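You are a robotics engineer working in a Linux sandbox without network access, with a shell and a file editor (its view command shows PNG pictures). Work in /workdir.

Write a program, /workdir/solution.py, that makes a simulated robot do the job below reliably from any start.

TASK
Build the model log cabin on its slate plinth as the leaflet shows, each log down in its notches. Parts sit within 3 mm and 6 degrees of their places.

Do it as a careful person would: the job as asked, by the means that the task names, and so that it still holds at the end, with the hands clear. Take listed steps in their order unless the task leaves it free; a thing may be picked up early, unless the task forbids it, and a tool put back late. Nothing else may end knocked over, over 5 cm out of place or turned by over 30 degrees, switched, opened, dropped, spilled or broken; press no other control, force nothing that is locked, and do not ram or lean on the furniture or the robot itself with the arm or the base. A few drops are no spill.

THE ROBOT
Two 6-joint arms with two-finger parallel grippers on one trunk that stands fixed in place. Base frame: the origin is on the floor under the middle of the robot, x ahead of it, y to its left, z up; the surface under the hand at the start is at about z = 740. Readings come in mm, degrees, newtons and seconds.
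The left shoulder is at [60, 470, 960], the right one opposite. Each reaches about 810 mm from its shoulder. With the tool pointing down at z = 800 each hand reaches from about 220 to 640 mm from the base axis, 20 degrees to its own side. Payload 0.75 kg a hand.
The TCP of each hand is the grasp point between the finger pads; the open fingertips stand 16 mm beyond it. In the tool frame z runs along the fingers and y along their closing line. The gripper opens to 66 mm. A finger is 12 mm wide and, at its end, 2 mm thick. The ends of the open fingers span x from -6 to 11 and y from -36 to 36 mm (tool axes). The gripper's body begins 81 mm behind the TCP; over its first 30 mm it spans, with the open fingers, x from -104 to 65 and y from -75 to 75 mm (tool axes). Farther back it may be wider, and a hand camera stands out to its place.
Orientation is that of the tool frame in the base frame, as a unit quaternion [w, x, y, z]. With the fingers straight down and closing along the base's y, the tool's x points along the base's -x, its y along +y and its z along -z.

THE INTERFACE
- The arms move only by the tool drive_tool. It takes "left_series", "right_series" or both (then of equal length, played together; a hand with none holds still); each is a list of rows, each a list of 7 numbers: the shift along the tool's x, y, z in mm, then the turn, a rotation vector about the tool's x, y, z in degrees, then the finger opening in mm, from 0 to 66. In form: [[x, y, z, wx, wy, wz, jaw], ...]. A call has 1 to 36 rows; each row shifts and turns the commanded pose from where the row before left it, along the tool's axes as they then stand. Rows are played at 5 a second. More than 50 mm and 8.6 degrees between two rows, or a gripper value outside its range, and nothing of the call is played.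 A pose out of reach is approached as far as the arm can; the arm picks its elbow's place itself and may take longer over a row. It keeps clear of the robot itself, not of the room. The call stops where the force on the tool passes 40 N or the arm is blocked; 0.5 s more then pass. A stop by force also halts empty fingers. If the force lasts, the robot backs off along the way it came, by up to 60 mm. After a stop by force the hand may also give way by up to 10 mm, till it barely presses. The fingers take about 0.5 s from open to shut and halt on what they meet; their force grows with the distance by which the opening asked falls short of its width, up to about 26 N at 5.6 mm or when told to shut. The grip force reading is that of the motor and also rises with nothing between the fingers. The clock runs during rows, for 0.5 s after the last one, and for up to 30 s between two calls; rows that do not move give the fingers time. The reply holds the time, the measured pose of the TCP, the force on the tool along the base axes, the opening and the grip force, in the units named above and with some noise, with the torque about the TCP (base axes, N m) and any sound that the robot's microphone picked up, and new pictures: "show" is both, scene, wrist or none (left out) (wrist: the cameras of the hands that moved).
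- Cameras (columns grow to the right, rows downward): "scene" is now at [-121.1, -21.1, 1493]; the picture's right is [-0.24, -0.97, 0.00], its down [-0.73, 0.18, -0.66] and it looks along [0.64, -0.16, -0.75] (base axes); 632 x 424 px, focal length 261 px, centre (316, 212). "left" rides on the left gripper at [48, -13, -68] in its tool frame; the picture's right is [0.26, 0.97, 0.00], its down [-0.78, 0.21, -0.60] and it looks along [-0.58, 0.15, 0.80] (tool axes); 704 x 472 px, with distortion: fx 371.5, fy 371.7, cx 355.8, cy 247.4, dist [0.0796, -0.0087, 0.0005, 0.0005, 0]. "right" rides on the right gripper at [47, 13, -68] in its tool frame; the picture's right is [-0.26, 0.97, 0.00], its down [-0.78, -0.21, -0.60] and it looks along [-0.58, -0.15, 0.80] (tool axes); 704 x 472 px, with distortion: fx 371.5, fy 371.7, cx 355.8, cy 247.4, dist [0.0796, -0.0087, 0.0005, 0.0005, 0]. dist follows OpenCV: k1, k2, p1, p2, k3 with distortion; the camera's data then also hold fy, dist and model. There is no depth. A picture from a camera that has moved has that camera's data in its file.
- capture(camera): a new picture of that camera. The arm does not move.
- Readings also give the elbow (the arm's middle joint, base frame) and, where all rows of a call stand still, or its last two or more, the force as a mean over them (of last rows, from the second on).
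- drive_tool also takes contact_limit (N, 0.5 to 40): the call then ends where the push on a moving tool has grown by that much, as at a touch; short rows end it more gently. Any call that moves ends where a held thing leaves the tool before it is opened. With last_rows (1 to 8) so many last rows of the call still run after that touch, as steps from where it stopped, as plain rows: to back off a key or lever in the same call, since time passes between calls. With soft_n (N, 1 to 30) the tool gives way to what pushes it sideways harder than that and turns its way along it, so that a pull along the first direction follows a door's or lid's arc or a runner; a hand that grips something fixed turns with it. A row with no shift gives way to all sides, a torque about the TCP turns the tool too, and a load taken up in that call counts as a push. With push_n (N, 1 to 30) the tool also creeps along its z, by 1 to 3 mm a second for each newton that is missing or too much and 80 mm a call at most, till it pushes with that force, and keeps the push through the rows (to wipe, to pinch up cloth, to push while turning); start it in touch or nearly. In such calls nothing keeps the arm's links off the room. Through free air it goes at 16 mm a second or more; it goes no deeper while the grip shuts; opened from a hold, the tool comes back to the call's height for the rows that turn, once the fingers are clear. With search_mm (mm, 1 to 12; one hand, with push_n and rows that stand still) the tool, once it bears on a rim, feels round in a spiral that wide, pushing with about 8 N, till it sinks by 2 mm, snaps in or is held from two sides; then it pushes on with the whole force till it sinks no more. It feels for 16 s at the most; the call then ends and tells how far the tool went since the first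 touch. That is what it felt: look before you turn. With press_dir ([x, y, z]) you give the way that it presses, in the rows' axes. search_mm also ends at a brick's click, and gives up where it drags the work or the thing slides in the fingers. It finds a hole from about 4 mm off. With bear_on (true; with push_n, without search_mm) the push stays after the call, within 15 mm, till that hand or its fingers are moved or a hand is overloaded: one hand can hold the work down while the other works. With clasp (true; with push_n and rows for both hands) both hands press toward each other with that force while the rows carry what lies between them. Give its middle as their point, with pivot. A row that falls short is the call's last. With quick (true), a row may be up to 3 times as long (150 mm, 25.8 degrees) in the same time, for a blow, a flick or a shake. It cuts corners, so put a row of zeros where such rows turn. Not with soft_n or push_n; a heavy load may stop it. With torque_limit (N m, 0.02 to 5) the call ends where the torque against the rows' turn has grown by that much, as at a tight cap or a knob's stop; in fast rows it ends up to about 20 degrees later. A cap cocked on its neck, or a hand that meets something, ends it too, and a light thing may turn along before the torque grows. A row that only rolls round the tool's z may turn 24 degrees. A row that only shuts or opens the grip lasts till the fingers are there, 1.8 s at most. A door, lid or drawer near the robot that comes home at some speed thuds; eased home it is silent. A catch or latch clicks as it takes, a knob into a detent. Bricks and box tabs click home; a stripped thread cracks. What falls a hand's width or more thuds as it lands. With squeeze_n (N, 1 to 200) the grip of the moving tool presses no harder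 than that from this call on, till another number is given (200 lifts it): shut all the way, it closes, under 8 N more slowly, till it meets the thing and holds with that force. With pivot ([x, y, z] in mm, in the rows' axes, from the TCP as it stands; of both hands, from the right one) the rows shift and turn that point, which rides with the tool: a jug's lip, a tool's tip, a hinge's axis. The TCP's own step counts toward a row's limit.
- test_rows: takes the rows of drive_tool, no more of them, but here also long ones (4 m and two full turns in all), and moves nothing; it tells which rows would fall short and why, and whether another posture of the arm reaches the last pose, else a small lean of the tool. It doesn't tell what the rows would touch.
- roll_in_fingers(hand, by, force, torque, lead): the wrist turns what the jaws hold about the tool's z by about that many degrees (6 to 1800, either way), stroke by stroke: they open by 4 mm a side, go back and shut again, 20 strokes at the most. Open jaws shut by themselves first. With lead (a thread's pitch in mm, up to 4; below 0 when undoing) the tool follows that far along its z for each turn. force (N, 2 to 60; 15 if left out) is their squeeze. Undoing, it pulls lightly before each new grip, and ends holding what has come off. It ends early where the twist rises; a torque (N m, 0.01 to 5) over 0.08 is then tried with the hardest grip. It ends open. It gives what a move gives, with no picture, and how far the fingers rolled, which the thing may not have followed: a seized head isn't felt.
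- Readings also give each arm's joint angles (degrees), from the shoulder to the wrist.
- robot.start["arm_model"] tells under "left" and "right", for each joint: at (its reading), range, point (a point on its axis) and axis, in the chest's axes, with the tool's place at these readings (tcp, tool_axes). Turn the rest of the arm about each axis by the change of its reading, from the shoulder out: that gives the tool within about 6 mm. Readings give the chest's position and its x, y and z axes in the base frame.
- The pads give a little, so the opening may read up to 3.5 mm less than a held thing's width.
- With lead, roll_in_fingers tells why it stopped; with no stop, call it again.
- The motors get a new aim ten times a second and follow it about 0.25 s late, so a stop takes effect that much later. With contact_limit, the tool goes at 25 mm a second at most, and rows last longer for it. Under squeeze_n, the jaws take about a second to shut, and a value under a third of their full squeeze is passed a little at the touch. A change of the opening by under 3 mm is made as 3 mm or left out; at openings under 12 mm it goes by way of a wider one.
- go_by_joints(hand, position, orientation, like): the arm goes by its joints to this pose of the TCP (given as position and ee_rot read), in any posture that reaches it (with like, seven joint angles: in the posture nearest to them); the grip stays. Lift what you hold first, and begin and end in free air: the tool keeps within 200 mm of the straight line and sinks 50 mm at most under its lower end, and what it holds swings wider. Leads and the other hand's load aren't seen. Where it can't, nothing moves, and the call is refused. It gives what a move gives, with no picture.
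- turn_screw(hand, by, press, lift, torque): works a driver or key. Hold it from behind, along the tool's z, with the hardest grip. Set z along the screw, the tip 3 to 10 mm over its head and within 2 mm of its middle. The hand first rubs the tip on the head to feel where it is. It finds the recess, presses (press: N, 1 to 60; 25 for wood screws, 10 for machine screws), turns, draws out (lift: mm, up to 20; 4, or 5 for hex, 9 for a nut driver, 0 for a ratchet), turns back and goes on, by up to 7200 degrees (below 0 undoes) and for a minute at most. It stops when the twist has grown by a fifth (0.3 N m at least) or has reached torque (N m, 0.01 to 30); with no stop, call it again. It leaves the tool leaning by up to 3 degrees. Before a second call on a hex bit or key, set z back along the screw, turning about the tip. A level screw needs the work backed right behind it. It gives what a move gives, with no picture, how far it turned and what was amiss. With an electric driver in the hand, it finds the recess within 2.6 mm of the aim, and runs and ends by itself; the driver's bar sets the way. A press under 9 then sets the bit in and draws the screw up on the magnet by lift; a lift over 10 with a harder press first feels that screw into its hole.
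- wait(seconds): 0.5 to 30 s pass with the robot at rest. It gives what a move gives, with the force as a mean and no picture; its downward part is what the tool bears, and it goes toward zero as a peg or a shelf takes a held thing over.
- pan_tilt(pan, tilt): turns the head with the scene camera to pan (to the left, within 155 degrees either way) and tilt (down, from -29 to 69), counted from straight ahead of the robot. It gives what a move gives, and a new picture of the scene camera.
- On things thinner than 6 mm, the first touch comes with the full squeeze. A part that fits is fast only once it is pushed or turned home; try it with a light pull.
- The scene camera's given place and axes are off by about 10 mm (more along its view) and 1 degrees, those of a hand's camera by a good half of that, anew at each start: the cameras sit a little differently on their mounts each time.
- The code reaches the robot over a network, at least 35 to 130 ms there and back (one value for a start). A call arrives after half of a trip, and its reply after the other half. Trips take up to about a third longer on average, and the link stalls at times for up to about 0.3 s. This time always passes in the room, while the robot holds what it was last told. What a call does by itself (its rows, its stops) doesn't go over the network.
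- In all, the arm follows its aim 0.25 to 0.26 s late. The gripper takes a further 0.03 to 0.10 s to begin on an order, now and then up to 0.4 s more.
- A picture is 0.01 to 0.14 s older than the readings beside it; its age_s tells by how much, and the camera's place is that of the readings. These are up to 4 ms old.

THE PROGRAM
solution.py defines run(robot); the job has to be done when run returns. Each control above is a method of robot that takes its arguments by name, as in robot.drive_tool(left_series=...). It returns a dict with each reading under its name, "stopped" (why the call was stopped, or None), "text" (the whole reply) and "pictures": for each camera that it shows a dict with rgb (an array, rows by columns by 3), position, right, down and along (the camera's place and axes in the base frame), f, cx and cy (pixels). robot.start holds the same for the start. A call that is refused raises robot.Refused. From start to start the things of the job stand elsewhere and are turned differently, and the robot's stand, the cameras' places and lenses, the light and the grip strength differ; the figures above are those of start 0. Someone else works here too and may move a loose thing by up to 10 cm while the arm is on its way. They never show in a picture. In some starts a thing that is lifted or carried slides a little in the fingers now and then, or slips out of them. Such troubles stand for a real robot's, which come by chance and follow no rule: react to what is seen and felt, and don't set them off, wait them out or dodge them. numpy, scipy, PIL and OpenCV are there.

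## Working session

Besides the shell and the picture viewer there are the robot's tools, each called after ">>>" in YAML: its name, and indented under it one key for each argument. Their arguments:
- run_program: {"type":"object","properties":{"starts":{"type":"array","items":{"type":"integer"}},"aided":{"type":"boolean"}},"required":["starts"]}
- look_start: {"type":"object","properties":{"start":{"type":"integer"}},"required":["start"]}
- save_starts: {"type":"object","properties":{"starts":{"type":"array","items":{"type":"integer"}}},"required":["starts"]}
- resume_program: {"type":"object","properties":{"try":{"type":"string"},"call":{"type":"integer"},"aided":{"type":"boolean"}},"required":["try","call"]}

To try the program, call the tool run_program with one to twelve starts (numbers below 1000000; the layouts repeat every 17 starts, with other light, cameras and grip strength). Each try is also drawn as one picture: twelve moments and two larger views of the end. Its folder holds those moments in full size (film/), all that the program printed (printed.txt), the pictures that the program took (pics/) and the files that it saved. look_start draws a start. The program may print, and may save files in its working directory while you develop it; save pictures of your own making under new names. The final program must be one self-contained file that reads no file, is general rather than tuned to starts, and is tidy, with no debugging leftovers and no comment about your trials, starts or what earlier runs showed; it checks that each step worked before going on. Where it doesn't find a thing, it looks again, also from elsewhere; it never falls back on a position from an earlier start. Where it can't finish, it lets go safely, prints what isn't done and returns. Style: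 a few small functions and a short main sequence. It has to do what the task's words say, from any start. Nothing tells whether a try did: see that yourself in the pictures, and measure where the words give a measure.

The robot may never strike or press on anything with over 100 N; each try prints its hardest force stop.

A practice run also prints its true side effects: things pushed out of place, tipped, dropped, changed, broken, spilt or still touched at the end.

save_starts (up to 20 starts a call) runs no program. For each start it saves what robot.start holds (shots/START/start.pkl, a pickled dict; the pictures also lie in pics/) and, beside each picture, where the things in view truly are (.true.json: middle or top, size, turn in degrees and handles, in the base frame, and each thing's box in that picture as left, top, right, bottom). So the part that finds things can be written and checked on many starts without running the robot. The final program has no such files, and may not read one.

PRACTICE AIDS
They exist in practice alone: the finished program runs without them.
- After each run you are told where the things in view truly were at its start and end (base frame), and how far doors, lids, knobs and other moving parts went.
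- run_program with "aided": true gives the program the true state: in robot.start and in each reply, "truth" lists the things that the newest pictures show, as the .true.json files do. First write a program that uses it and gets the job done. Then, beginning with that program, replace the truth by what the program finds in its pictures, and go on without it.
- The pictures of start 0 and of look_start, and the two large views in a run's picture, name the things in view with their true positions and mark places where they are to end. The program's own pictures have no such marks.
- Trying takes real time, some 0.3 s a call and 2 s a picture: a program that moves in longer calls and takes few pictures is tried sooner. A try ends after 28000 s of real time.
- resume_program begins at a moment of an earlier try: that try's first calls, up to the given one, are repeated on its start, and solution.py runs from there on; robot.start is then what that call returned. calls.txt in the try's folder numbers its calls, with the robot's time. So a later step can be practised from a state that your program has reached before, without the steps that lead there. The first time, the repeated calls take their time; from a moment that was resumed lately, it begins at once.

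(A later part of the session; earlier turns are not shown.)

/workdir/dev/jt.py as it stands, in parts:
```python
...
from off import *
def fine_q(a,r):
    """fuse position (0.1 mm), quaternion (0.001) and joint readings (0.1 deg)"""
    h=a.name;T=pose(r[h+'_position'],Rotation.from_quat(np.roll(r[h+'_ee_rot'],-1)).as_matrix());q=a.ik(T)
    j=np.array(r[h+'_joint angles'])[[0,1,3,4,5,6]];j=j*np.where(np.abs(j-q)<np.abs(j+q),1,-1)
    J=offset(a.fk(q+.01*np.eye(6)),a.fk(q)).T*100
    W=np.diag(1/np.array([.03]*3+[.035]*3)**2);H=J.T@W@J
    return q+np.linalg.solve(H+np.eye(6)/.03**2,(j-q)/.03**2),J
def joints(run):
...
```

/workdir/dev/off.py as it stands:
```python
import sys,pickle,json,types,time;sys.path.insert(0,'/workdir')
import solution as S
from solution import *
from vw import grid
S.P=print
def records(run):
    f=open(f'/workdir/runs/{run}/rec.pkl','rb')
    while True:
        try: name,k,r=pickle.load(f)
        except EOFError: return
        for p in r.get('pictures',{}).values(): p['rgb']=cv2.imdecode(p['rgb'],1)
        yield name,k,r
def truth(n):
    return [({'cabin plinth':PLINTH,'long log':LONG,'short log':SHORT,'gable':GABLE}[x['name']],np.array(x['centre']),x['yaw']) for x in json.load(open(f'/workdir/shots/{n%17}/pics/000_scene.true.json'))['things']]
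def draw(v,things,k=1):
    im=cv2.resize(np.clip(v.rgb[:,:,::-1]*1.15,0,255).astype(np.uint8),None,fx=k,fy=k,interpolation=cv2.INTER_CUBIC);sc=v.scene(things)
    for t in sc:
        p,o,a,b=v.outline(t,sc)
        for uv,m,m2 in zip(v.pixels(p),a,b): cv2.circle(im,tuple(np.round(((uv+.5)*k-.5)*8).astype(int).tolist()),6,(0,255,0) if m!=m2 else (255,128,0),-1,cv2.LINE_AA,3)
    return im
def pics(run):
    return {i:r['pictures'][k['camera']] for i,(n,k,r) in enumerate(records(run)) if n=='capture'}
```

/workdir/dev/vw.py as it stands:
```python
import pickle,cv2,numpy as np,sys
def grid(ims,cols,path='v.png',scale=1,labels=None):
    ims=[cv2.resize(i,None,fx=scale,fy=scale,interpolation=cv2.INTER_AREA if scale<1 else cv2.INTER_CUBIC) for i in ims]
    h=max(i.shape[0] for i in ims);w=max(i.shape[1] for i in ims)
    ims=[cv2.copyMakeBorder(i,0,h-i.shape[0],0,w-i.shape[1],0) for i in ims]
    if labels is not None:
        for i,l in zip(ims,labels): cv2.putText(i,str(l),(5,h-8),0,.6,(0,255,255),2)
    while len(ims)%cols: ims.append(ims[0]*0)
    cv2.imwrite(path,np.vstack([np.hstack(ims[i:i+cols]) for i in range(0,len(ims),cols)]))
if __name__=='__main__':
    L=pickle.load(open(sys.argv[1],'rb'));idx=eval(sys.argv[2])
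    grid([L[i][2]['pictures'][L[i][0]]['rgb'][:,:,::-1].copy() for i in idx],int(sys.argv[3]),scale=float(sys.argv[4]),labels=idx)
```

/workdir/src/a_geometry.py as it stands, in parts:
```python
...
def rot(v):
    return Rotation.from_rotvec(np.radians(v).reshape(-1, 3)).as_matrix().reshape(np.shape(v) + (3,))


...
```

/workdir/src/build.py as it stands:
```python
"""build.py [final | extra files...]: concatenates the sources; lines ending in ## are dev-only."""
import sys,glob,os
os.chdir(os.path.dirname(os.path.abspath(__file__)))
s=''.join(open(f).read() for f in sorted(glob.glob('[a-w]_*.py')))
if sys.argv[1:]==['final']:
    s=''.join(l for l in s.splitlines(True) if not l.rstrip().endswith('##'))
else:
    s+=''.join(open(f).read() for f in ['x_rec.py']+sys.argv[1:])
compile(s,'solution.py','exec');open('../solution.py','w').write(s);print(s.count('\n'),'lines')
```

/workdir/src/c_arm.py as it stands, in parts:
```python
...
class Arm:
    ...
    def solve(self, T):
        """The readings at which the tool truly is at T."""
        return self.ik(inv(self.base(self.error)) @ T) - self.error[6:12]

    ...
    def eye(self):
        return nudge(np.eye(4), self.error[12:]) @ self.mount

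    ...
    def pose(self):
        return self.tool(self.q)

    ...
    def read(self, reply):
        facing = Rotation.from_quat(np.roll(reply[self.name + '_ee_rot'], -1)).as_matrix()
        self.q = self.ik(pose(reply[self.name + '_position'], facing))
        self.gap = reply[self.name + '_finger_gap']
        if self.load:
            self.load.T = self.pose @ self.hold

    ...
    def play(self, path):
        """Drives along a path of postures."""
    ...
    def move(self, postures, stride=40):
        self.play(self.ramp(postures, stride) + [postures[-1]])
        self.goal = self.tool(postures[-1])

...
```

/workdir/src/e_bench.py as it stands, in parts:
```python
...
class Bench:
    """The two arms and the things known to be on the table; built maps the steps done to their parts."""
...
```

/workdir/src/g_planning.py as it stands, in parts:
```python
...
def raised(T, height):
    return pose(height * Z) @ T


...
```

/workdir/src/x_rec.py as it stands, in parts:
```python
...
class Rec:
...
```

View /workdir/dev/v.png

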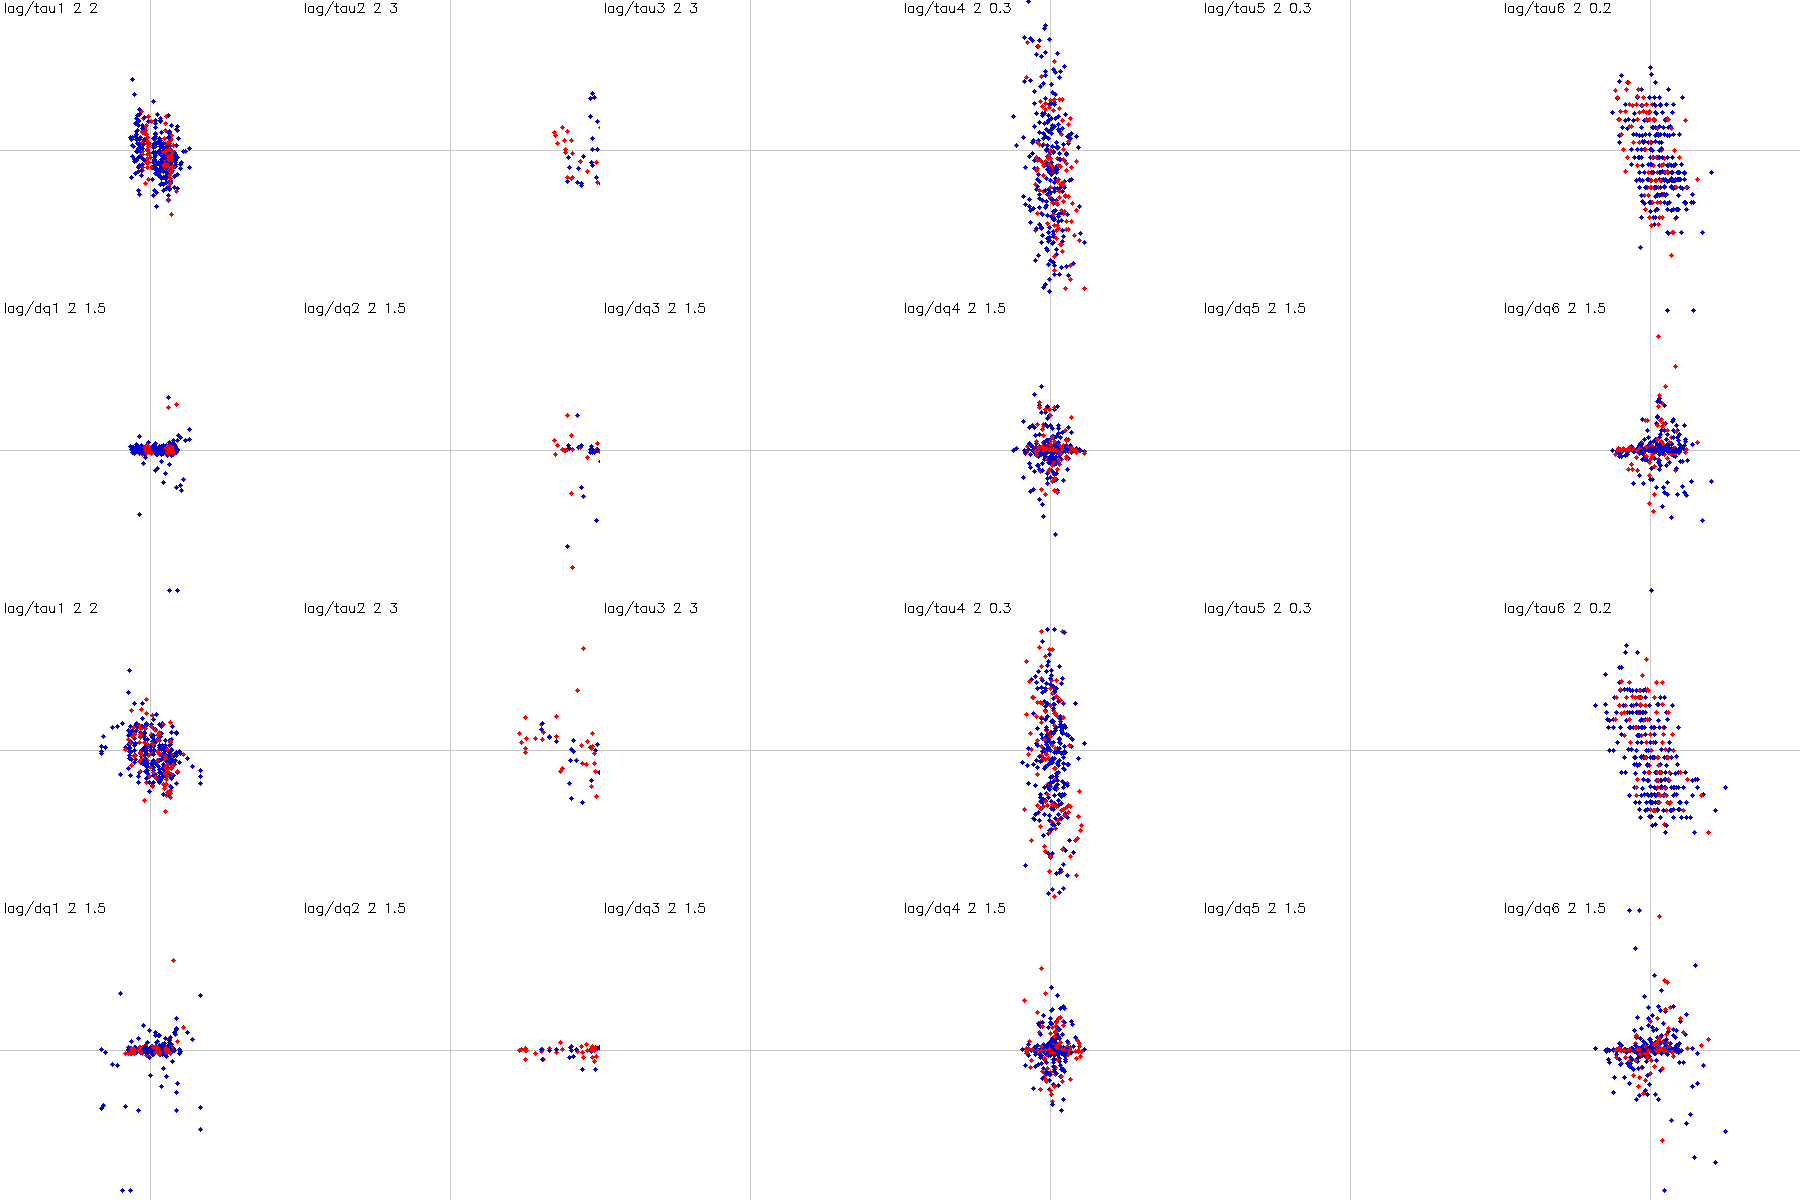

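```bash
cd /workdir/dev && python - <<'E'
import sys;sys.path.insert(0,'/workdir/dev')
from off import *
R=list(records('012_start0'));b=Bench(types.SimpleNamespace(start=R[0][2]));a=b.arms[0];D=[]
for n,k,r in R:
    a.read(r);D.append(np.array(r['right_joint angles'])[[0,1,3,4,5,6]]-a.q)
print(np.mean(D,0),np.std(D,0))
E
sed -i 's/;j=j\*np.where(np.abs(j-q)<np.abs(j+q),1,-1)/-OFF/; s/^def fine_q/OFF=np.array([0,0,0,0,0,0.])\ndef fine_q/' jt.py; python jt.py 012_start0 3 60
```

```text
[ -0.01 -11.24  11.27   0.01   0.01  -0.06] [0.04 0.05 0.08 0.07 0.08 0.07]
3 3 dc [ 0.    2.06  1.86  0.11 -3.28 -0.  ] dq [ 0.03  2.02  1.26 -0.07 -3.8   0.18] lag [ 0.24  3.76 -4.76 -0.06  6.03  0.33] tau [-0.67 -1.05 -0.86 -0.27 -0.11 -0.05]
4 1 dc [ 0.    0.96  0.79  0.12 -1.69 -0.04] dq [-0.    1.16  0.58  0.02 -1.72 -0.06] lag [ 0.25  3.56 -4.55  0.04  6.06  0.35] tau [ 0.24 -0.44 -0.18  0.11  0.12 -0.02]
5 1 dc [ 0.    0.01  0.01  0.12  0.08 -0.05] dq [ 0.01  0.44  0.05  0.04  0.69 -0.01] lag [ 0.24  3.13 -4.59  0.12  5.44  0.31] tau [-0.6   0.65  1.97 -0.31  1.06 -0.05]
6 1 dc [ 0.    0.08  0.26  0.1  -0.75 -0.04] dq [-0.03  0.05 -0.04  0.14 -0.9   0.01] lag [ 0.28  3.17 -4.29  0.08  5.59  0.26] tau [-0.26 -1.44 -0.8  -0.2   0.08 -0.07]
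7 1 dc [ 0.   -0.    0.07  0.08  0.01 -0.06] dq [0. 0. 0. 0. 0. 0.] lag [ 0.28  3.17 -4.21  0.17  5.6   0.2 ] tau [-0.18 -1.3  -0.58 -0.16  0.18 -0.05]
8 1 dc [ 0.   -0.    0.07  0.08  0.01 -0.06] dq [ 0.01  0.01  0.03  0.   -0.07  0.  ] lag [ 0.27  3.15 -4.17  0.25  5.68  0.13] tau [-0.43 -1.02 -0.91 -0.25 -0.18 -0.04]
9 1 dc [ 0.   -0.    0.05  0.08  0.03 -0.06] dq [ 0.02 -0.02  0.19  0.01 -0.11  0.01] lag [ 0.26  3.17 -4.3   0.32  5.82  0.06] tau [-0.29 -0.7  -0.73 -0.23 -0.15 -0.1 ]
10 1 dc [ 0.   -0.01 -0.01  0.06  0.02 -0.05] dq [0. 0. 0. 0. 0. 0.] lag [ 0.26  3.16 -4.31  0.38  5.85  0.01] tau [ 0.25 -0.97 -0.86  0.01 -0.16 -0.07]
11 1 dc [ 0.   -0.01 -0.01  0.06  0.02 -0.05] dq [ 0.01 -0.   -0.   -0.02  0.    0.06] lag [ 0.25  3.15 -4.32  0.46  5.87 -0.11] tau [-0.17 -0.91 -1.4  -0.18 -0.58 -0.09]
12 1 dc [ 0.    0.25  0.18  0.06 -0.43 -0.05] dq [-0.02  0.06  0.02  0.64 -0.09 -0.09] lag [ 0.28  3.34 -4.16 -0.11  5.54 -0.07] tau [-0.17 -1.11 -0.46 -0.13  0.18  0.  ]
13 1 dc [ 0.    0.34  0.22 -0.1  -0.48 -0.05] dq [-0.    0.55  0.05  0.04 -0.63 -0.01] lag [ 0.29  3.13 -3.99 -0.26  5.69 -0.11] tau [ 0.33 -0.61 -0.51  0.22 -0.07  0.08]
14 1 dc [ 0.    0.2   0.13 -0.11 -0.22 -0.05] dq [-0.01  0.12  0.2  -0.33 -0.2   0.01] lag [ 0.3   3.21 -4.05 -0.04  5.67 -0.17] tau [-0.14 -0.69 -0.64  0.06 -0.18  0.07]
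15 1 dc [ 0.    0.21  0.13 -0.01 -0.28 -0.06] dq [ 0.04  0.16  0.25 -0.07 -0.29  0.03] lag [ 0.27  3.25 -4.17  0.02  5.67 -0.25] tau [-0.02 -1.07 -0.54  0.03  0.13 -0.02]
16 6 dc [-0.03 -4.08 -3.76 -0.67  6.95  0.64] dq [-0.06 -4.55 -2.16 -0.5   6.44 -0.11] lag [ 0.29  3.72 -5.77 -0.14  6.18  0.5 ] tau [ 0.14  0.36  2.    0.06  1.36 -0.05]
17 2 dc [ 0.    1.84  1.48  0.27 -3.14 -0.03] dq [-0.01  1.95  0.32  0.01 -3.07  0.1 ] lag [ 0.3   3.61 -4.61  0.11  6.11  0.38] tau [-0.27 -1.22 -0.98 -0.13 -0.11 -0.08]
18 2 dc [ 0.26  0.93  1.52 -0.07 -1.9   0.18] dq [ 0.1   1.11  1.27  0.05 -1.73  0.19] lag [ 0.47  3.43 -4.36 -0.01  5.94  0.36] tau [-0.02 -0.87 -0.86 -0.01 -0.19 -0.04]
19 1 dc [ 0.    0.02  0.01  0.14 -0.01 -0.11] dq [0.1  0.1  0.04 0.11 0.04 0.12] lag [ 0.37  3.35 -4.39  0.02  5.88  0.13] tau [-0.11 -0.31  0.31 -0.13  0.3  -0.06]
20 1 dc [ 0.    0.33  0.25 -0.03 -0.66 -0.09] dq [ 0.01  0.5   0.04  0.08 -0.31 -0.01] lag [ 0.37  3.18 -4.18 -0.09  5.53  0.06] tau [-0.52 -1.02 -0.66 -0.27 -0.   -0.05]
21 1 dc [ 0.   -0.02 -0.01 -0.07 -0.06 -0.07] dq [ 0.    0.06 -0.01  0.   -0.01 -0.  ] lag [ 0.37  3.1  -4.18 -0.16  5.49 -0.01] tau [-0.32 -0.9  -0.66 -0.07 -0.05  0.07]
22 1 dc [ 0.   -0.03 -0.02 -0.07 -0.04 -0.07] dq [-0.   -0.01 -0.   -0.    0.01  0.  ] lag [ 0.37  3.08 -4.2  -0.23  5.44 -0.07] tau [ 0.31 -0.67 -0.27  0.22  0.02  0.04]
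23 1 dc [ 0.   -0.03 -0.02 -0.07 -0.04 -0.07] dq [ 0.03  0.    0.04 -0.41 -0.05  0.  ] lag [ 0.34  3.05 -4.25  0.1   5.45 -0.14] tau [-0.23 -0.62 -0.06 -0.04  0.25 -0.01]
24 1 dc [ 0.   -0.03 -0.02  0.08 -0.05 -0.03] dq [ 0.01  0.01 -0.02  0.14  0.01 -0.19] lag [ 0.33  3.01 -4.26  0.05  5.39  0.02] tau [-0.35 -0.49 -0.72 -0.16 -0.24  0.01]
25 1 dc [ 0.   -0.03 -0.02  0.01 -0.04  0.06] dq [-0.01 -0.01  0.01  0.05  0.01 -0.02] lag [ 0.34  2.98 -4.29  0.    5.35  0.09] tau [-0.17  0.33  0.35 -0.1   0.04  0.02]
26 1 dc [ 0.    0.23  0.17  0.   -0.5   0.06] dq [ 0.04  0.06  0.24 -0.08 -0.91  0.19] lag [ 0.31  3.16 -4.36  0.08  5.76 -0.04] tau [-0.04 -0.74 -0.57  0.   -0.06 -0.05]
27 1 dc [ 0.    0.29  0.19 -0.01 -0.32  0.01] dq [ 0.05  0.06  0.14  0.03 -0.41  0.01] lag [ 0.26  3.39 -4.31  0.05  5.85 -0.04] tau [-0.51 -1.   -0.67 -0.22  0.   -0.05]
28 1 dc [-0.    0.37  0.12 -0.08 -0.16  0.05] dq [-0.01  0.51  0.13  0.01  0.08 -0.01] lag [ 0.26  3.25 -4.32 -0.05  5.61  0.01] tau [-0.26 -0.41  0.31  0.    0.33  0.11]
29 1 dc [-0.    0.18  0.11 -0.08 -0.36  0.05] dq [-0.    0.15  0.03 -0.03  0.02  0.01] lag [ 0.27  3.28 -4.24 -0.1   5.22  0.05] tau [-0.53 -0.34  0.27 -0.17  0.39  0.03]
30 6 dc [-0.27 -4.04 -3.75 -0.02  7.29  0.05] dq [ 0.13 -4.95 -2.36 -0.04  7.14  0.02] lag [-0.14  4.2  -5.63 -0.08  5.37  0.08] tau [ 0.08  0.39  2.16  0.05  1.48 -0.04]
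31 3 dc [-0.    2.4   1.6  -0.27 -3.68  0.19] dq [ 0.02  2.76  0.82 -0.01 -4.29 -0.05] lag [-0.16  3.84 -4.84 -0.35  5.97  0.32] tau [ 0.38 -0.95 -0.68  0.23 -0.01  0.06]
32 1 dc [-0.    0.92  0.77 -0.3  -1.28  0.31] dq [-0.01  1.03  0.76 -0.55 -1.19  0.44] lag [-0.14  3.73 -4.84 -0.11  5.89  0.19] tau [ 0.14 -0.9  -0.68  0.07 -0.05 -0.03]
33 1 dc [-0.   -0.03 -0.01  0.08  0.05 -0.02] dq [ 0.01  0.05  0.   -0.11 -0.01  0.09] lag [-0.16  3.65 -4.86  0.09  5.95  0.08] tau [-0.02 -1.02 -0.57 -0.05  0.04 -0.08]
34 1 dc [-0.    0.31  0.24  0.13 -0.55 -0.05] dq [-0.01  0.39  0.01 -0.   -0.38  0.1 ] lag [-0.15  3.57 -4.63  0.22  5.79 -0.07] tau [-0.53 -1.17 -1.1  -0.23 -0.23 -0.07]
35 1 dc [-0.   -0.01 -0.    0.14  0.12 -0.13] dq [ 0.02  0.26  0.05  0.24  0.27 -0.1 ] lag [-0.17  3.3  -4.68  0.12  5.64 -0.11] tau [ 0.2  -0.32  1.01  0.05  0.8   0.01]
36 1 dc [-0.   -0.9   0.   -0.05 -0.11 -0.04] dq [ 0.01 -0.01 -0.    0.05 -0.01 -0.11] lag [-0.19  2.41 -4.68  0.02  5.54 -0.04] tau [0.18 0.51 0.33 0.13 0.02 0.04]
37 1 dc [-0.   -0.2   0.   -0.1  -0.11  0.06] dq [-0.01 -0.01 -0.01 -0.15 -0.04  0.03] lag [-0.18  2.22 -4.68  0.07  5.47 -0.01] tau [ 0.13  0.79  0.45  0.09 -0.07  0.02]
38 1 dc [-0.   -0.19  0.    0.02 -0.07 -0.  ] dq [-0.03 -0.01  0.02  0.04 -0.21 -0.13] lag [-0.14  2.04 -4.69  0.05  5.61  0.12] tau [ 0.47  0.46 -0.51  0.16 -0.55  0.02]
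39 1 dc [-0.   -0.19  0.    0.06  0.05  0.06] dq [ 0.01 -0.02 -0.   -0.01 -0.07  0.01] lag [-0.15  1.87 -4.69  0.12  5.73  0.17] tau [-0.29  1.04 -0.47 -0.25 -0.76 -0.09]
40 1 dc [-0.    0.09  0.19  0.05 -0.35  0.06] dq [-0.03  0.   -0.03 -0.   -0.22 -0.01] lag [-0.13  1.96 -4.47  0.17  5.6   0.25] tau [-0.02  0.57 -0.78 -0.18 -0.71 -0.11]
41 1 dc [-0.    0.97  0.3   0.09 -0.5   0.05] dq [ 0.05  0.03  0.35  0.12 -0.89  0.05] lag [-0.18  2.9  -4.51  0.14  5.99  0.25] tau [-0.02 -0.71 -1.05 -0.08 -0.51 -0.02]
42 1 dc [-0.    0.25  0.16 -0.08 -0.04  0.04] dq [-0.    0.02  0.08 -0.   -0.11 -0.  ] lag [-0.18  3.14 -4.43  0.07  6.06  0.29] tau [ 0.41 -0.78  0.08  0.15  0.4  -0.02]
43 1 dc [-0.    0.46  0.12 -0.07 -0.12  0.04] dq [-0.01  0.42  0.12  0.04  0.08 -0.01] lag [-0.17  3.17 -4.44 -0.04  5.86  0.35] tau [ 0.09 -0.33  0.13 -0.01  0.15 -0.05]
44 6 dc [ 0.02 -3.89 -3.36  0.31  6.58 -0.56] dq [-0.33 -3.76 -3.29  0.38  7.01 -0.45] lag [ 0.18  3.04 -4.51 -0.11  5.42  0.23] tau [-0.54  0.5   2.14 -0.31  1.4  -0.08]
45 2 dc [ 0.    1.54  2.28  0.12 -3.27 -0.04] dq [ 0.03  1.23  2.14  0.22 -3.66  0.01] lag [ 0.15  3.35 -4.38 -0.21  5.81  0.18] tau [-0.06 -0.69 -0.48 -0.04  0.04  0.03]
46 1 dc [ 0.    1.05  0.77  0.01 -1.79 -0.04] dq [-0.01  1.01  0.88  0.04 -1.93 -0.01] lag [ 0.15  3.4  -4.49 -0.24  5.95  0.15] tau [-0.07 -0.87 -0.81  0.01 -0.13  0.  ]
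47 1 dc [ 0.    0.16 -0.68  0.    0.07 -0.04] dq [-0.    0.4  -0.21 -0.02  0.37  0.  ] lag [ 0.16  3.16 -4.96 -0.21  5.65  0.11] tau [-0.16  0.23  1.7  -0.02  1.08  0.02]
48 1 dc [ 0.    0.3   0.73  0.02 -0.79 -0.04] dq [ 0.03  0.11  0.41 -0.06 -1.25  0.03] lag [ 0.13  3.35 -4.63 -0.14  6.1   0.04] tau [-0.35 -1.27 -1.25 -0.1  -0.32 -0.01]
49 1 dc [ 0.    0.   -0.02  0.01  0.06 -0.04] dq [-0.01  0.05  0.03  0.01 -0.04 -0.01] lag [ 0.14  3.31 -4.67 -0.14  6.2   0.01] tau [ 0.39 -0.4   0.3   0.22  0.35 -0.01]
50 1 dc [ 0.    0.   -0.07  0.01  0.18 -0.04] dq [ 0.01 -0.01 -0.01  0.    0.    0.  ] lag [ 0.13  3.32 -4.74 -0.13  6.38 -0.03] tau [-0.24 -0.78 -0.66 -0.09 -0.16 -0.04]
51 1 dc [ 0.   -0.01 -0.01  0.    0.05 -0.04] dq [0. 0. 0. 0. 0. 0.] lag [ 0.14  3.31 -4.75 -0.13  6.43 -0.07] tau [ 0.37 -0.89 -0.75  0.13 -0.23 -0.03]
52 1 dc [ 0.   -0.01 -0.01  0.    0.05 -0.04] dq [-0.01 -0.03  0.02 -0.3   0.67  0.01] lag [ 0.15  3.33 -4.77  0.18  5.82 -0.12] tau [ 0.05 -0.15  0.62  0.01  0.51  0.  ]
53 1 dc [ 0.    0.   -0.07  0.28 -0.23 -0.05] dq [-0.    0.02 -0.01  0.17  0.01 -0.04] lag [ 0.15  3.32 -4.84  0.28  5.57 -0.13] tau [0.09 0.16 1.53 0.03 0.96 0.02]
54 1 dc [ 0.    0.27  0.11  0.06 -0.61 -0.02] dq [ 0.    0.23  0.02  0.55 -0.5  -0.08] lag [ 0.15  3.36 -4.75 -0.21  5.46 -0.07] tau [ 0.24 -0.56  0.68  0.05  0.78  0.01]
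55 1 dc [ 0.    0.29  0.19 -0.3  -0.58 -0.01] dq [-0.02  0.2  -0.06 -0.01 -0.79 -0.32] lag [ 0.17  3.45 -4.49 -0.49  5.68  0.23] tau [-0.07 -0.88 -0.6   0.07 -0.    0.04]
56 1 dc [ 0.    0.26  0.17 -0.13 -0.17  0.11] dq [-0.01  0.43  0.01 -0.27 -0.04  0.05] lag [ 0.17  3.28 -4.34 -0.35  5.55  0.29] tau [ 0.09 -0.24  0.41  0.02  0.36 -0.04]
57 1 dc [ 0.    0.22  0.14 -0.02 -0.21  0.06] dq [ 0.01  0.04  0.09 -0.03 -0.21  0.07] lag [ 0.17  3.45 -4.29 -0.33  5.55  0.28] tau [-0.09 -0.89 -0.7  -0.03 -0.09 -0.05]
58 6 dc [-0.02 -4.09 -3.53 -0.08  7.23  0.22] dq [-0.3  -3.8  -2.86 -0.13  7.07 -0.32] lag [ 0.45  3.17 -4.95 -0.28  5.71  0.82] tau [-0.02  0.68  2.09 -0.01  1.3  -0.03]
59 0 dc [ 0.35  1.55  2.1  -0.07 -3.27  0.35] dq [ 0.45  1.99  2.18 -0.4  -3.55  0.83] lag [ 0.35  2.72 -5.03  0.05  5.99  0.35] tau [-0.56 -0.91 -0.39 -0.24  0.14 -0.09]
60 0 dc [-0.    0.71  0.21  0.05 -1.64 -0.01] dq [ 0.03  0.91  0.08  0.2  -1.31  0.08] lag [ 0.32  2.52 -4.9  -0.1   5.66  0.25] tau [ 0.06 -0.92 -0.67 -0.03 -0.06 -0.02]
```

```bash
cd /workdir/src && sed -i 's/OFF=np.array(\[0,0,0,0,0,0.\])/OFF=np.array([0,-11.24,11.27,0,0,-.06])/' ../dev/jt.py && cat > x_exp7.py <<'E'
def run(robot):
    robot = Rec(robot); b = Bench(robot); R, L = b.arms; L.move([L.home])
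    T = pose([430,-200,850], rot(30*Z) @ rot(180*Y))
    R.move([R.solve(raised(T, 100)), R.solve(raised(T, 70))])
    for i in range(12):
        R.play([R.solve(raised(T, 65 - 5 * i))])
        R.play([R.aim]); R.play([R.aim] * 3)
        R.play([R.aim + [0, 0, 0, 0, 0, .1]]); R.play([R.aim] * 3)
    for j in (4, 3, 1, 2, 0):
        for s in [1] * 14 + [-1] * 20:
            R.play([R.aim + s * .12 * np.eye(6)[j]] * 3)
E
python build.py x_exp7.py
```

```text
1305 lines
```

>>> run_program:
  starts: [0]
  aided: true

```text
start 0: the program ran to its end; ended at 270 s after 232 calls; force stops 0; side effects: none; picture: runs/013_start0/film.png
truly, at the start (base frame, mm): cabin plinth middle [436.0, -211.0, 757.0], turned -85.0 degrees; short log middle [278.0, -443.0, 759.0], turned -92.0 degrees; long log middle [269.0, 149.0, 759.0], turned -89.0 degrees; short log middle [330.0, -445.0, 759.0], turned -92.0 degrees; long log middle [323.0, 109.0, 759.0], turned 80.0 degrees; short log middle [382.0, -447.0, 759.0], turned -92.0 degrees; long log middle [373.0, 150.0, 759.0], turned -89.0 degrees; short log middle [433.0, -450.0, 759.0], turned -92.0 degrees; long log middle [425.0, 150.0, 759.0], turned -89.0 degrees; short log middle [485.0, -452.0, 759.0], turned -92.0 degrees; long log middle [477.0, 151.0, 759.0], turned -89.0 degrees; short log middle [537.0, -454.0, 759.0], turned -92.0 degrees; long log middle [529.0, 151.0, 759.0], turned -89.0 degrees; gable middle [271.0, -597.0, 772.0], turned -92.0 degrees; gable middle [323.0, -599.0, 772.0], turned -92.0 degrees; long log middle [475.0, 32.0, 759.0], turned -177.0 degrees
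truly, at the end (base frame, mm): cabin plinth middle [436.0, -211.0, 757.0], turned -85.0 degrees; short log middle [278.0, -443.0, 759.0], turned -92.0 degrees; long log middle [269.0, 149.0, 759.0], turned -89.0 degrees; short log middle [330.0, -445.0, 759.0], turned -92.0 degrees; long log middle [323.0, 109.0, 759.0], turned 80.0 degrees; short log middle [382.0, -447.0, 759.0], turned -92.0 degrees; long log middle [373.0, 150.0, 759.0], turned -89.0 degrees; short log middle [433.0, -450.0, 759.0], turned -92.0 degrees; long log middle [425.0, 150.0, 759.0], turned -89.0 degrees; short log middle [485.0, -452.0, 759.0], turned -92.0 degrees; long log middle [477.0, 151.0, 759.0], turned -89.0 degrees; short log middle [537.0, -454.0, 759.0], turned -92.0 degrees; long log middle [529.0, 151.0, 759.0], turned -89.0 degrees; gable middle [271.0, -597.0, 772.0], turned -92.0 degrees; gable middle [323.0, -599.0, 772.0], turned -92.0 degrees; long log middle [475.0, 32.0, 759.0], turned -177.0 degrees
```

```bash
cd /workdir/dev && cat > /tmp/c.py <<'E'
import sys;sys.path.insert(0,'/workdir/dev')
from jt import *
O=joints('013_start0')
for o in O[2:42]: print(o['i'],o['n'],'dc',o['c']-o['c0'],'dq',o['q']-o['q0'],'lag',o['c']-o['q'])
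O=O[62:];C=np.array([o['c'] for o in O]);Q=np.array([o['q'] for o in O]);ims=[]
for j in range(6):
    im=np.full((170,1750,3),255,np.uint8)
    for A,c in((C,(0,0,255)),(Q,(200,0,0))):
        p=np.c_[10+10*np.arange(len(A)),105-50*(A[:,j]-C[0,j])].astype(np.int32);cv2.polylines(im,[p],False,c)
        for x in p: cv2.circle(im,tuple(x.tolist()),2,c,-1)
    ims.append(im)
grid(ims,1,labels=range(1,7))
E
python /tmp/c.py
```

```text
3 1 dc [ 0.    0.31  0.51  0.   -0.82 -0.  ] dq [-0.01  0.34  0.4  -0.   -0.76 -0.  ] lag [-0.25  0.48  0.61  0.01 -0.51 -0.13]
4 1 dc [0. 0. 0. 0. 0. 0.] dq [0. 0. 0. 0. 0. 0.] lag [-0.25  0.48  0.61  0.01 -0.51 -0.13]
5 3 dc [0. 0. 0. 0. 0. 0.] dq [0. 0. 0. 0. 0. 0.] lag [-0.25  0.48  0.61  0.01 -0.51 -0.13]
6 1 dc [0.  0.  0.  0.  0.  0.1] dq [-0.    0.08  0.07 -0.   -0.12  0.  ] lag [-0.25  0.4   0.53  0.01 -0.38 -0.03]
7 3 dc [0. 0. 0. 0. 0. 0.] dq [0. 0. 0. 0. 0. 0.] lag [-0.25  0.4   0.53  0.01 -0.38 -0.03]
8 1 dc [ 0.    0.32  0.49  0.   -0.81 -0.1 ] dq [ 0.    0.41  0.39  0.   -0.8   0.  ] lag [-0.25  0.32  0.64  0.01 -0.39 -0.13]
9 1 dc [0. 0. 0. 0. 0. 0.] dq [-0.07  0.01  0.    0.01 -0.01 -0.09] lag [-0.18  0.31  0.63 -0.01 -0.38 -0.04]
10 3 dc [0. 0. 0. 0. 0. 0.] dq [0. 0. 0. 0. 0. 0.] lag [-0.18  0.31  0.63 -0.01 -0.38 -0.04]
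11 1 dc [0.  0.  0.  0.  0.  0.1] dq [0. 0. 0. 0. 0. 0.] lag [-0.18  0.31  0.63 -0.01 -0.38  0.06]
12 3 dc [0. 0. 0. 0. 0. 0.] dq [0. 0. 0. 0. 0. 0.] lag [-0.18  0.31  0.63 -0.01 -0.38  0.06]
13 1 dc [ 0.    0.33  0.48  0.   -0.81 -0.1 ] dq [-0.01  0.53  0.19 -0.   -0.72 -0.  ] lag [-0.18  0.11  0.92 -0.   -0.47 -0.04]
14 1 dc [0. 0. 0. 0. 0. 0.] dq [-0.01  0.02  0.21  0.01 -0.18 -0.  ] lag [-0.17  0.09  0.71 -0.02 -0.3  -0.04]
15 3 dc [0. 0. 0. 0. 0. 0.] dq [0. 0. 0. 0. 0. 0.] lag [-0.17  0.09  0.71 -0.02 -0.3  -0.04]
16 1 dc [0.  0.  0.  0.  0.  0.1] dq [-0.01  0.01  0.05  0.01  0.04 -0.01] lag [-0.16  0.08  0.66 -0.03 -0.34  0.07]
17 3 dc [0. 0. 0. 0. 0. 0.] dq [0. 0. 0. 0. 0. 0.] lag [-0.16  0.08  0.66 -0.03 -0.34  0.07]
18 1 dc [ 0.    0.34  0.46  0.   -0.8  -0.1 ] dq [ 0.03  0.15  0.44 -0.   -0.72  0.01] lag [-0.19  0.27  0.68 -0.02 -0.42 -0.04]
19 1 dc [0. 0. 0. 0. 0. 0.] dq [ 0.01 -0.01  0.02 -0.01 -0.03  0.  ] lag [-0.19  0.28  0.66 -0.01 -0.4  -0.05]
20 3 dc [0. 0. 0. 0. 0. 0.] dq [0. 0. 0. 0. 0. 0.] lag [-0.19  0.28  0.66 -0.01 -0.4  -0.05]
21 1 dc [0.  0.  0.  0.  0.  0.1] dq [0. 0. 0. 0. 0. 0.] lag [-0.19  0.28  0.66 -0.01 -0.4   0.05]
22 3 dc [0. 0. 0. 0. 0. 0.] dq [0. 0. 0. 0. 0. 0.] lag [-0.19  0.28  0.66 -0.01 -0.4   0.05]
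23 1 dc [ 0.    0.36  0.44  0.   -0.8  -0.1 ] dq [-0.01  0.33  0.29 -0.01 -0.69 -0.01] lag [-0.18  0.31  0.81 -0.   -0.51 -0.04]
24 1 dc [0. 0. 0. 0. 0. 0.] dq [ 0.01  0.01 -0.01  0.   -0.    0.  ] lag [-0.19  0.3   0.82 -0.01 -0.5  -0.05]
25 3 dc [0. 0. 0. 0. 0. 0.] dq [0. 0. 0. 0. 0. 0.] lag [-0.19  0.3   0.82 -0.01 -0.5  -0.05]
26 1 dc [0.  0.  0.  0.  0.  0.1] dq [-0.01  0.02  0.15 -0.01 -0.14 -0.  ] lag [-0.17  0.28  0.67 -0.   -0.36  0.06]
27 3 dc [0. 0. 0. 0. 0. 0.] dq [0. 0. 0. 0. 0. 0.] lag [-0.17  0.28  0.67 -0.   -0.36  0.06]
28 1 dc [ 0.    0.37  0.43  0.   -0.79 -0.1 ] dq [ 0.01  0.28  0.49  0.   -0.75  0.  ] lag [-0.18  0.37  0.61 -0.01 -0.4  -0.04]
29 1 dc [0. 0. 0. 0. 0. 0.] dq [ 0.    0.02  0.    0.   -0.01 -0.  ] lag [-0.18  0.35  0.6  -0.01 -0.39 -0.04]
30 3 dc [0. 0. 0. 0. 0. 0.] dq [0. 0. 0. 0. 0. 0.] lag [-0.18  0.35  0.6  -0.01 -0.39 -0.04]
31 1 dc [0.  0.  0.  0.  0.  0.1] dq [0. 0. 0. 0. 0. 0.] lag [-0.18  0.35  0.6  -0.01 -0.39  0.06]
32 3 dc [0. 0. 0. 0. 0. 0.] dq [0. 0. 0. 0. 0. 0.] lag [-0.18  0.35  0.6  -0.01 -0.39  0.06]
33 1 dc [ 0.    0.38  0.41  0.   -0.79 -0.1 ] dq [ 0.    0.46  0.19  0.   -0.68  0.  ] lag [-0.19  0.27  0.82 -0.01 -0.5  -0.05]
34 1 dc [0. 0. 0. 0. 0. 0.] dq [-0.02  0.01  0.19  0.01 -0.1  -0.01] lag [-0.17  0.26  0.63 -0.02 -0.4  -0.04]
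35 3 dc [0. 0. 0. 0. 0. 0.] dq [0. 0. 0. 0. 0. 0.] lag [-0.17  0.26  0.63 -0.02 -0.4  -0.04]
36 1 dc [0.  0.  0.  0.  0.  0.1] dq [0. 0. 0. 0. 0. 0.] lag [-0.17  0.26  0.63 -0.02 -0.4   0.06]
37 3 dc [0. 0. 0. 0. 0. 0.] dq [0. 0. 0. 0. 0. 0.] lag [-0.17  0.26  0.63 -0.02 -0.4   0.06]
38 1 dc [ 0.    0.39  0.39  0.   -0.78 -0.1 ] dq [ 0.02  0.35  0.25  0.   -0.61 -0.01] lag [-0.19  0.3   0.77 -0.02 -0.57 -0.03]
39 1 dc [0. 0. 0. 0. 0. 0.] dq [-0.    0.01  0.    0.   -0.01  0.01] lag [-0.19  0.29  0.77 -0.02 -0.56 -0.04]
40 3 dc [0. 0. 0. 0. 0. 0.] dq [0. 0. 0. 0. 0. 0.] lag [-0.19  0.29  0.77 -0.02 -0.56 -0.04]
41 1 dc [0.  0.  0.  0.  0.  0.1] dq [ 0.02  0.    0.16 -0.   -0.11 -0.05] lag [-0.2   0.28  0.61 -0.02 -0.45  0.11]
42 3 dc [0. 0. 0. 0. 0. 0.] dq [0. 0. 0. 0. 0. 0.] lag [-0.2   0.28  0.61 -0.02 -0.45  0.11]
```

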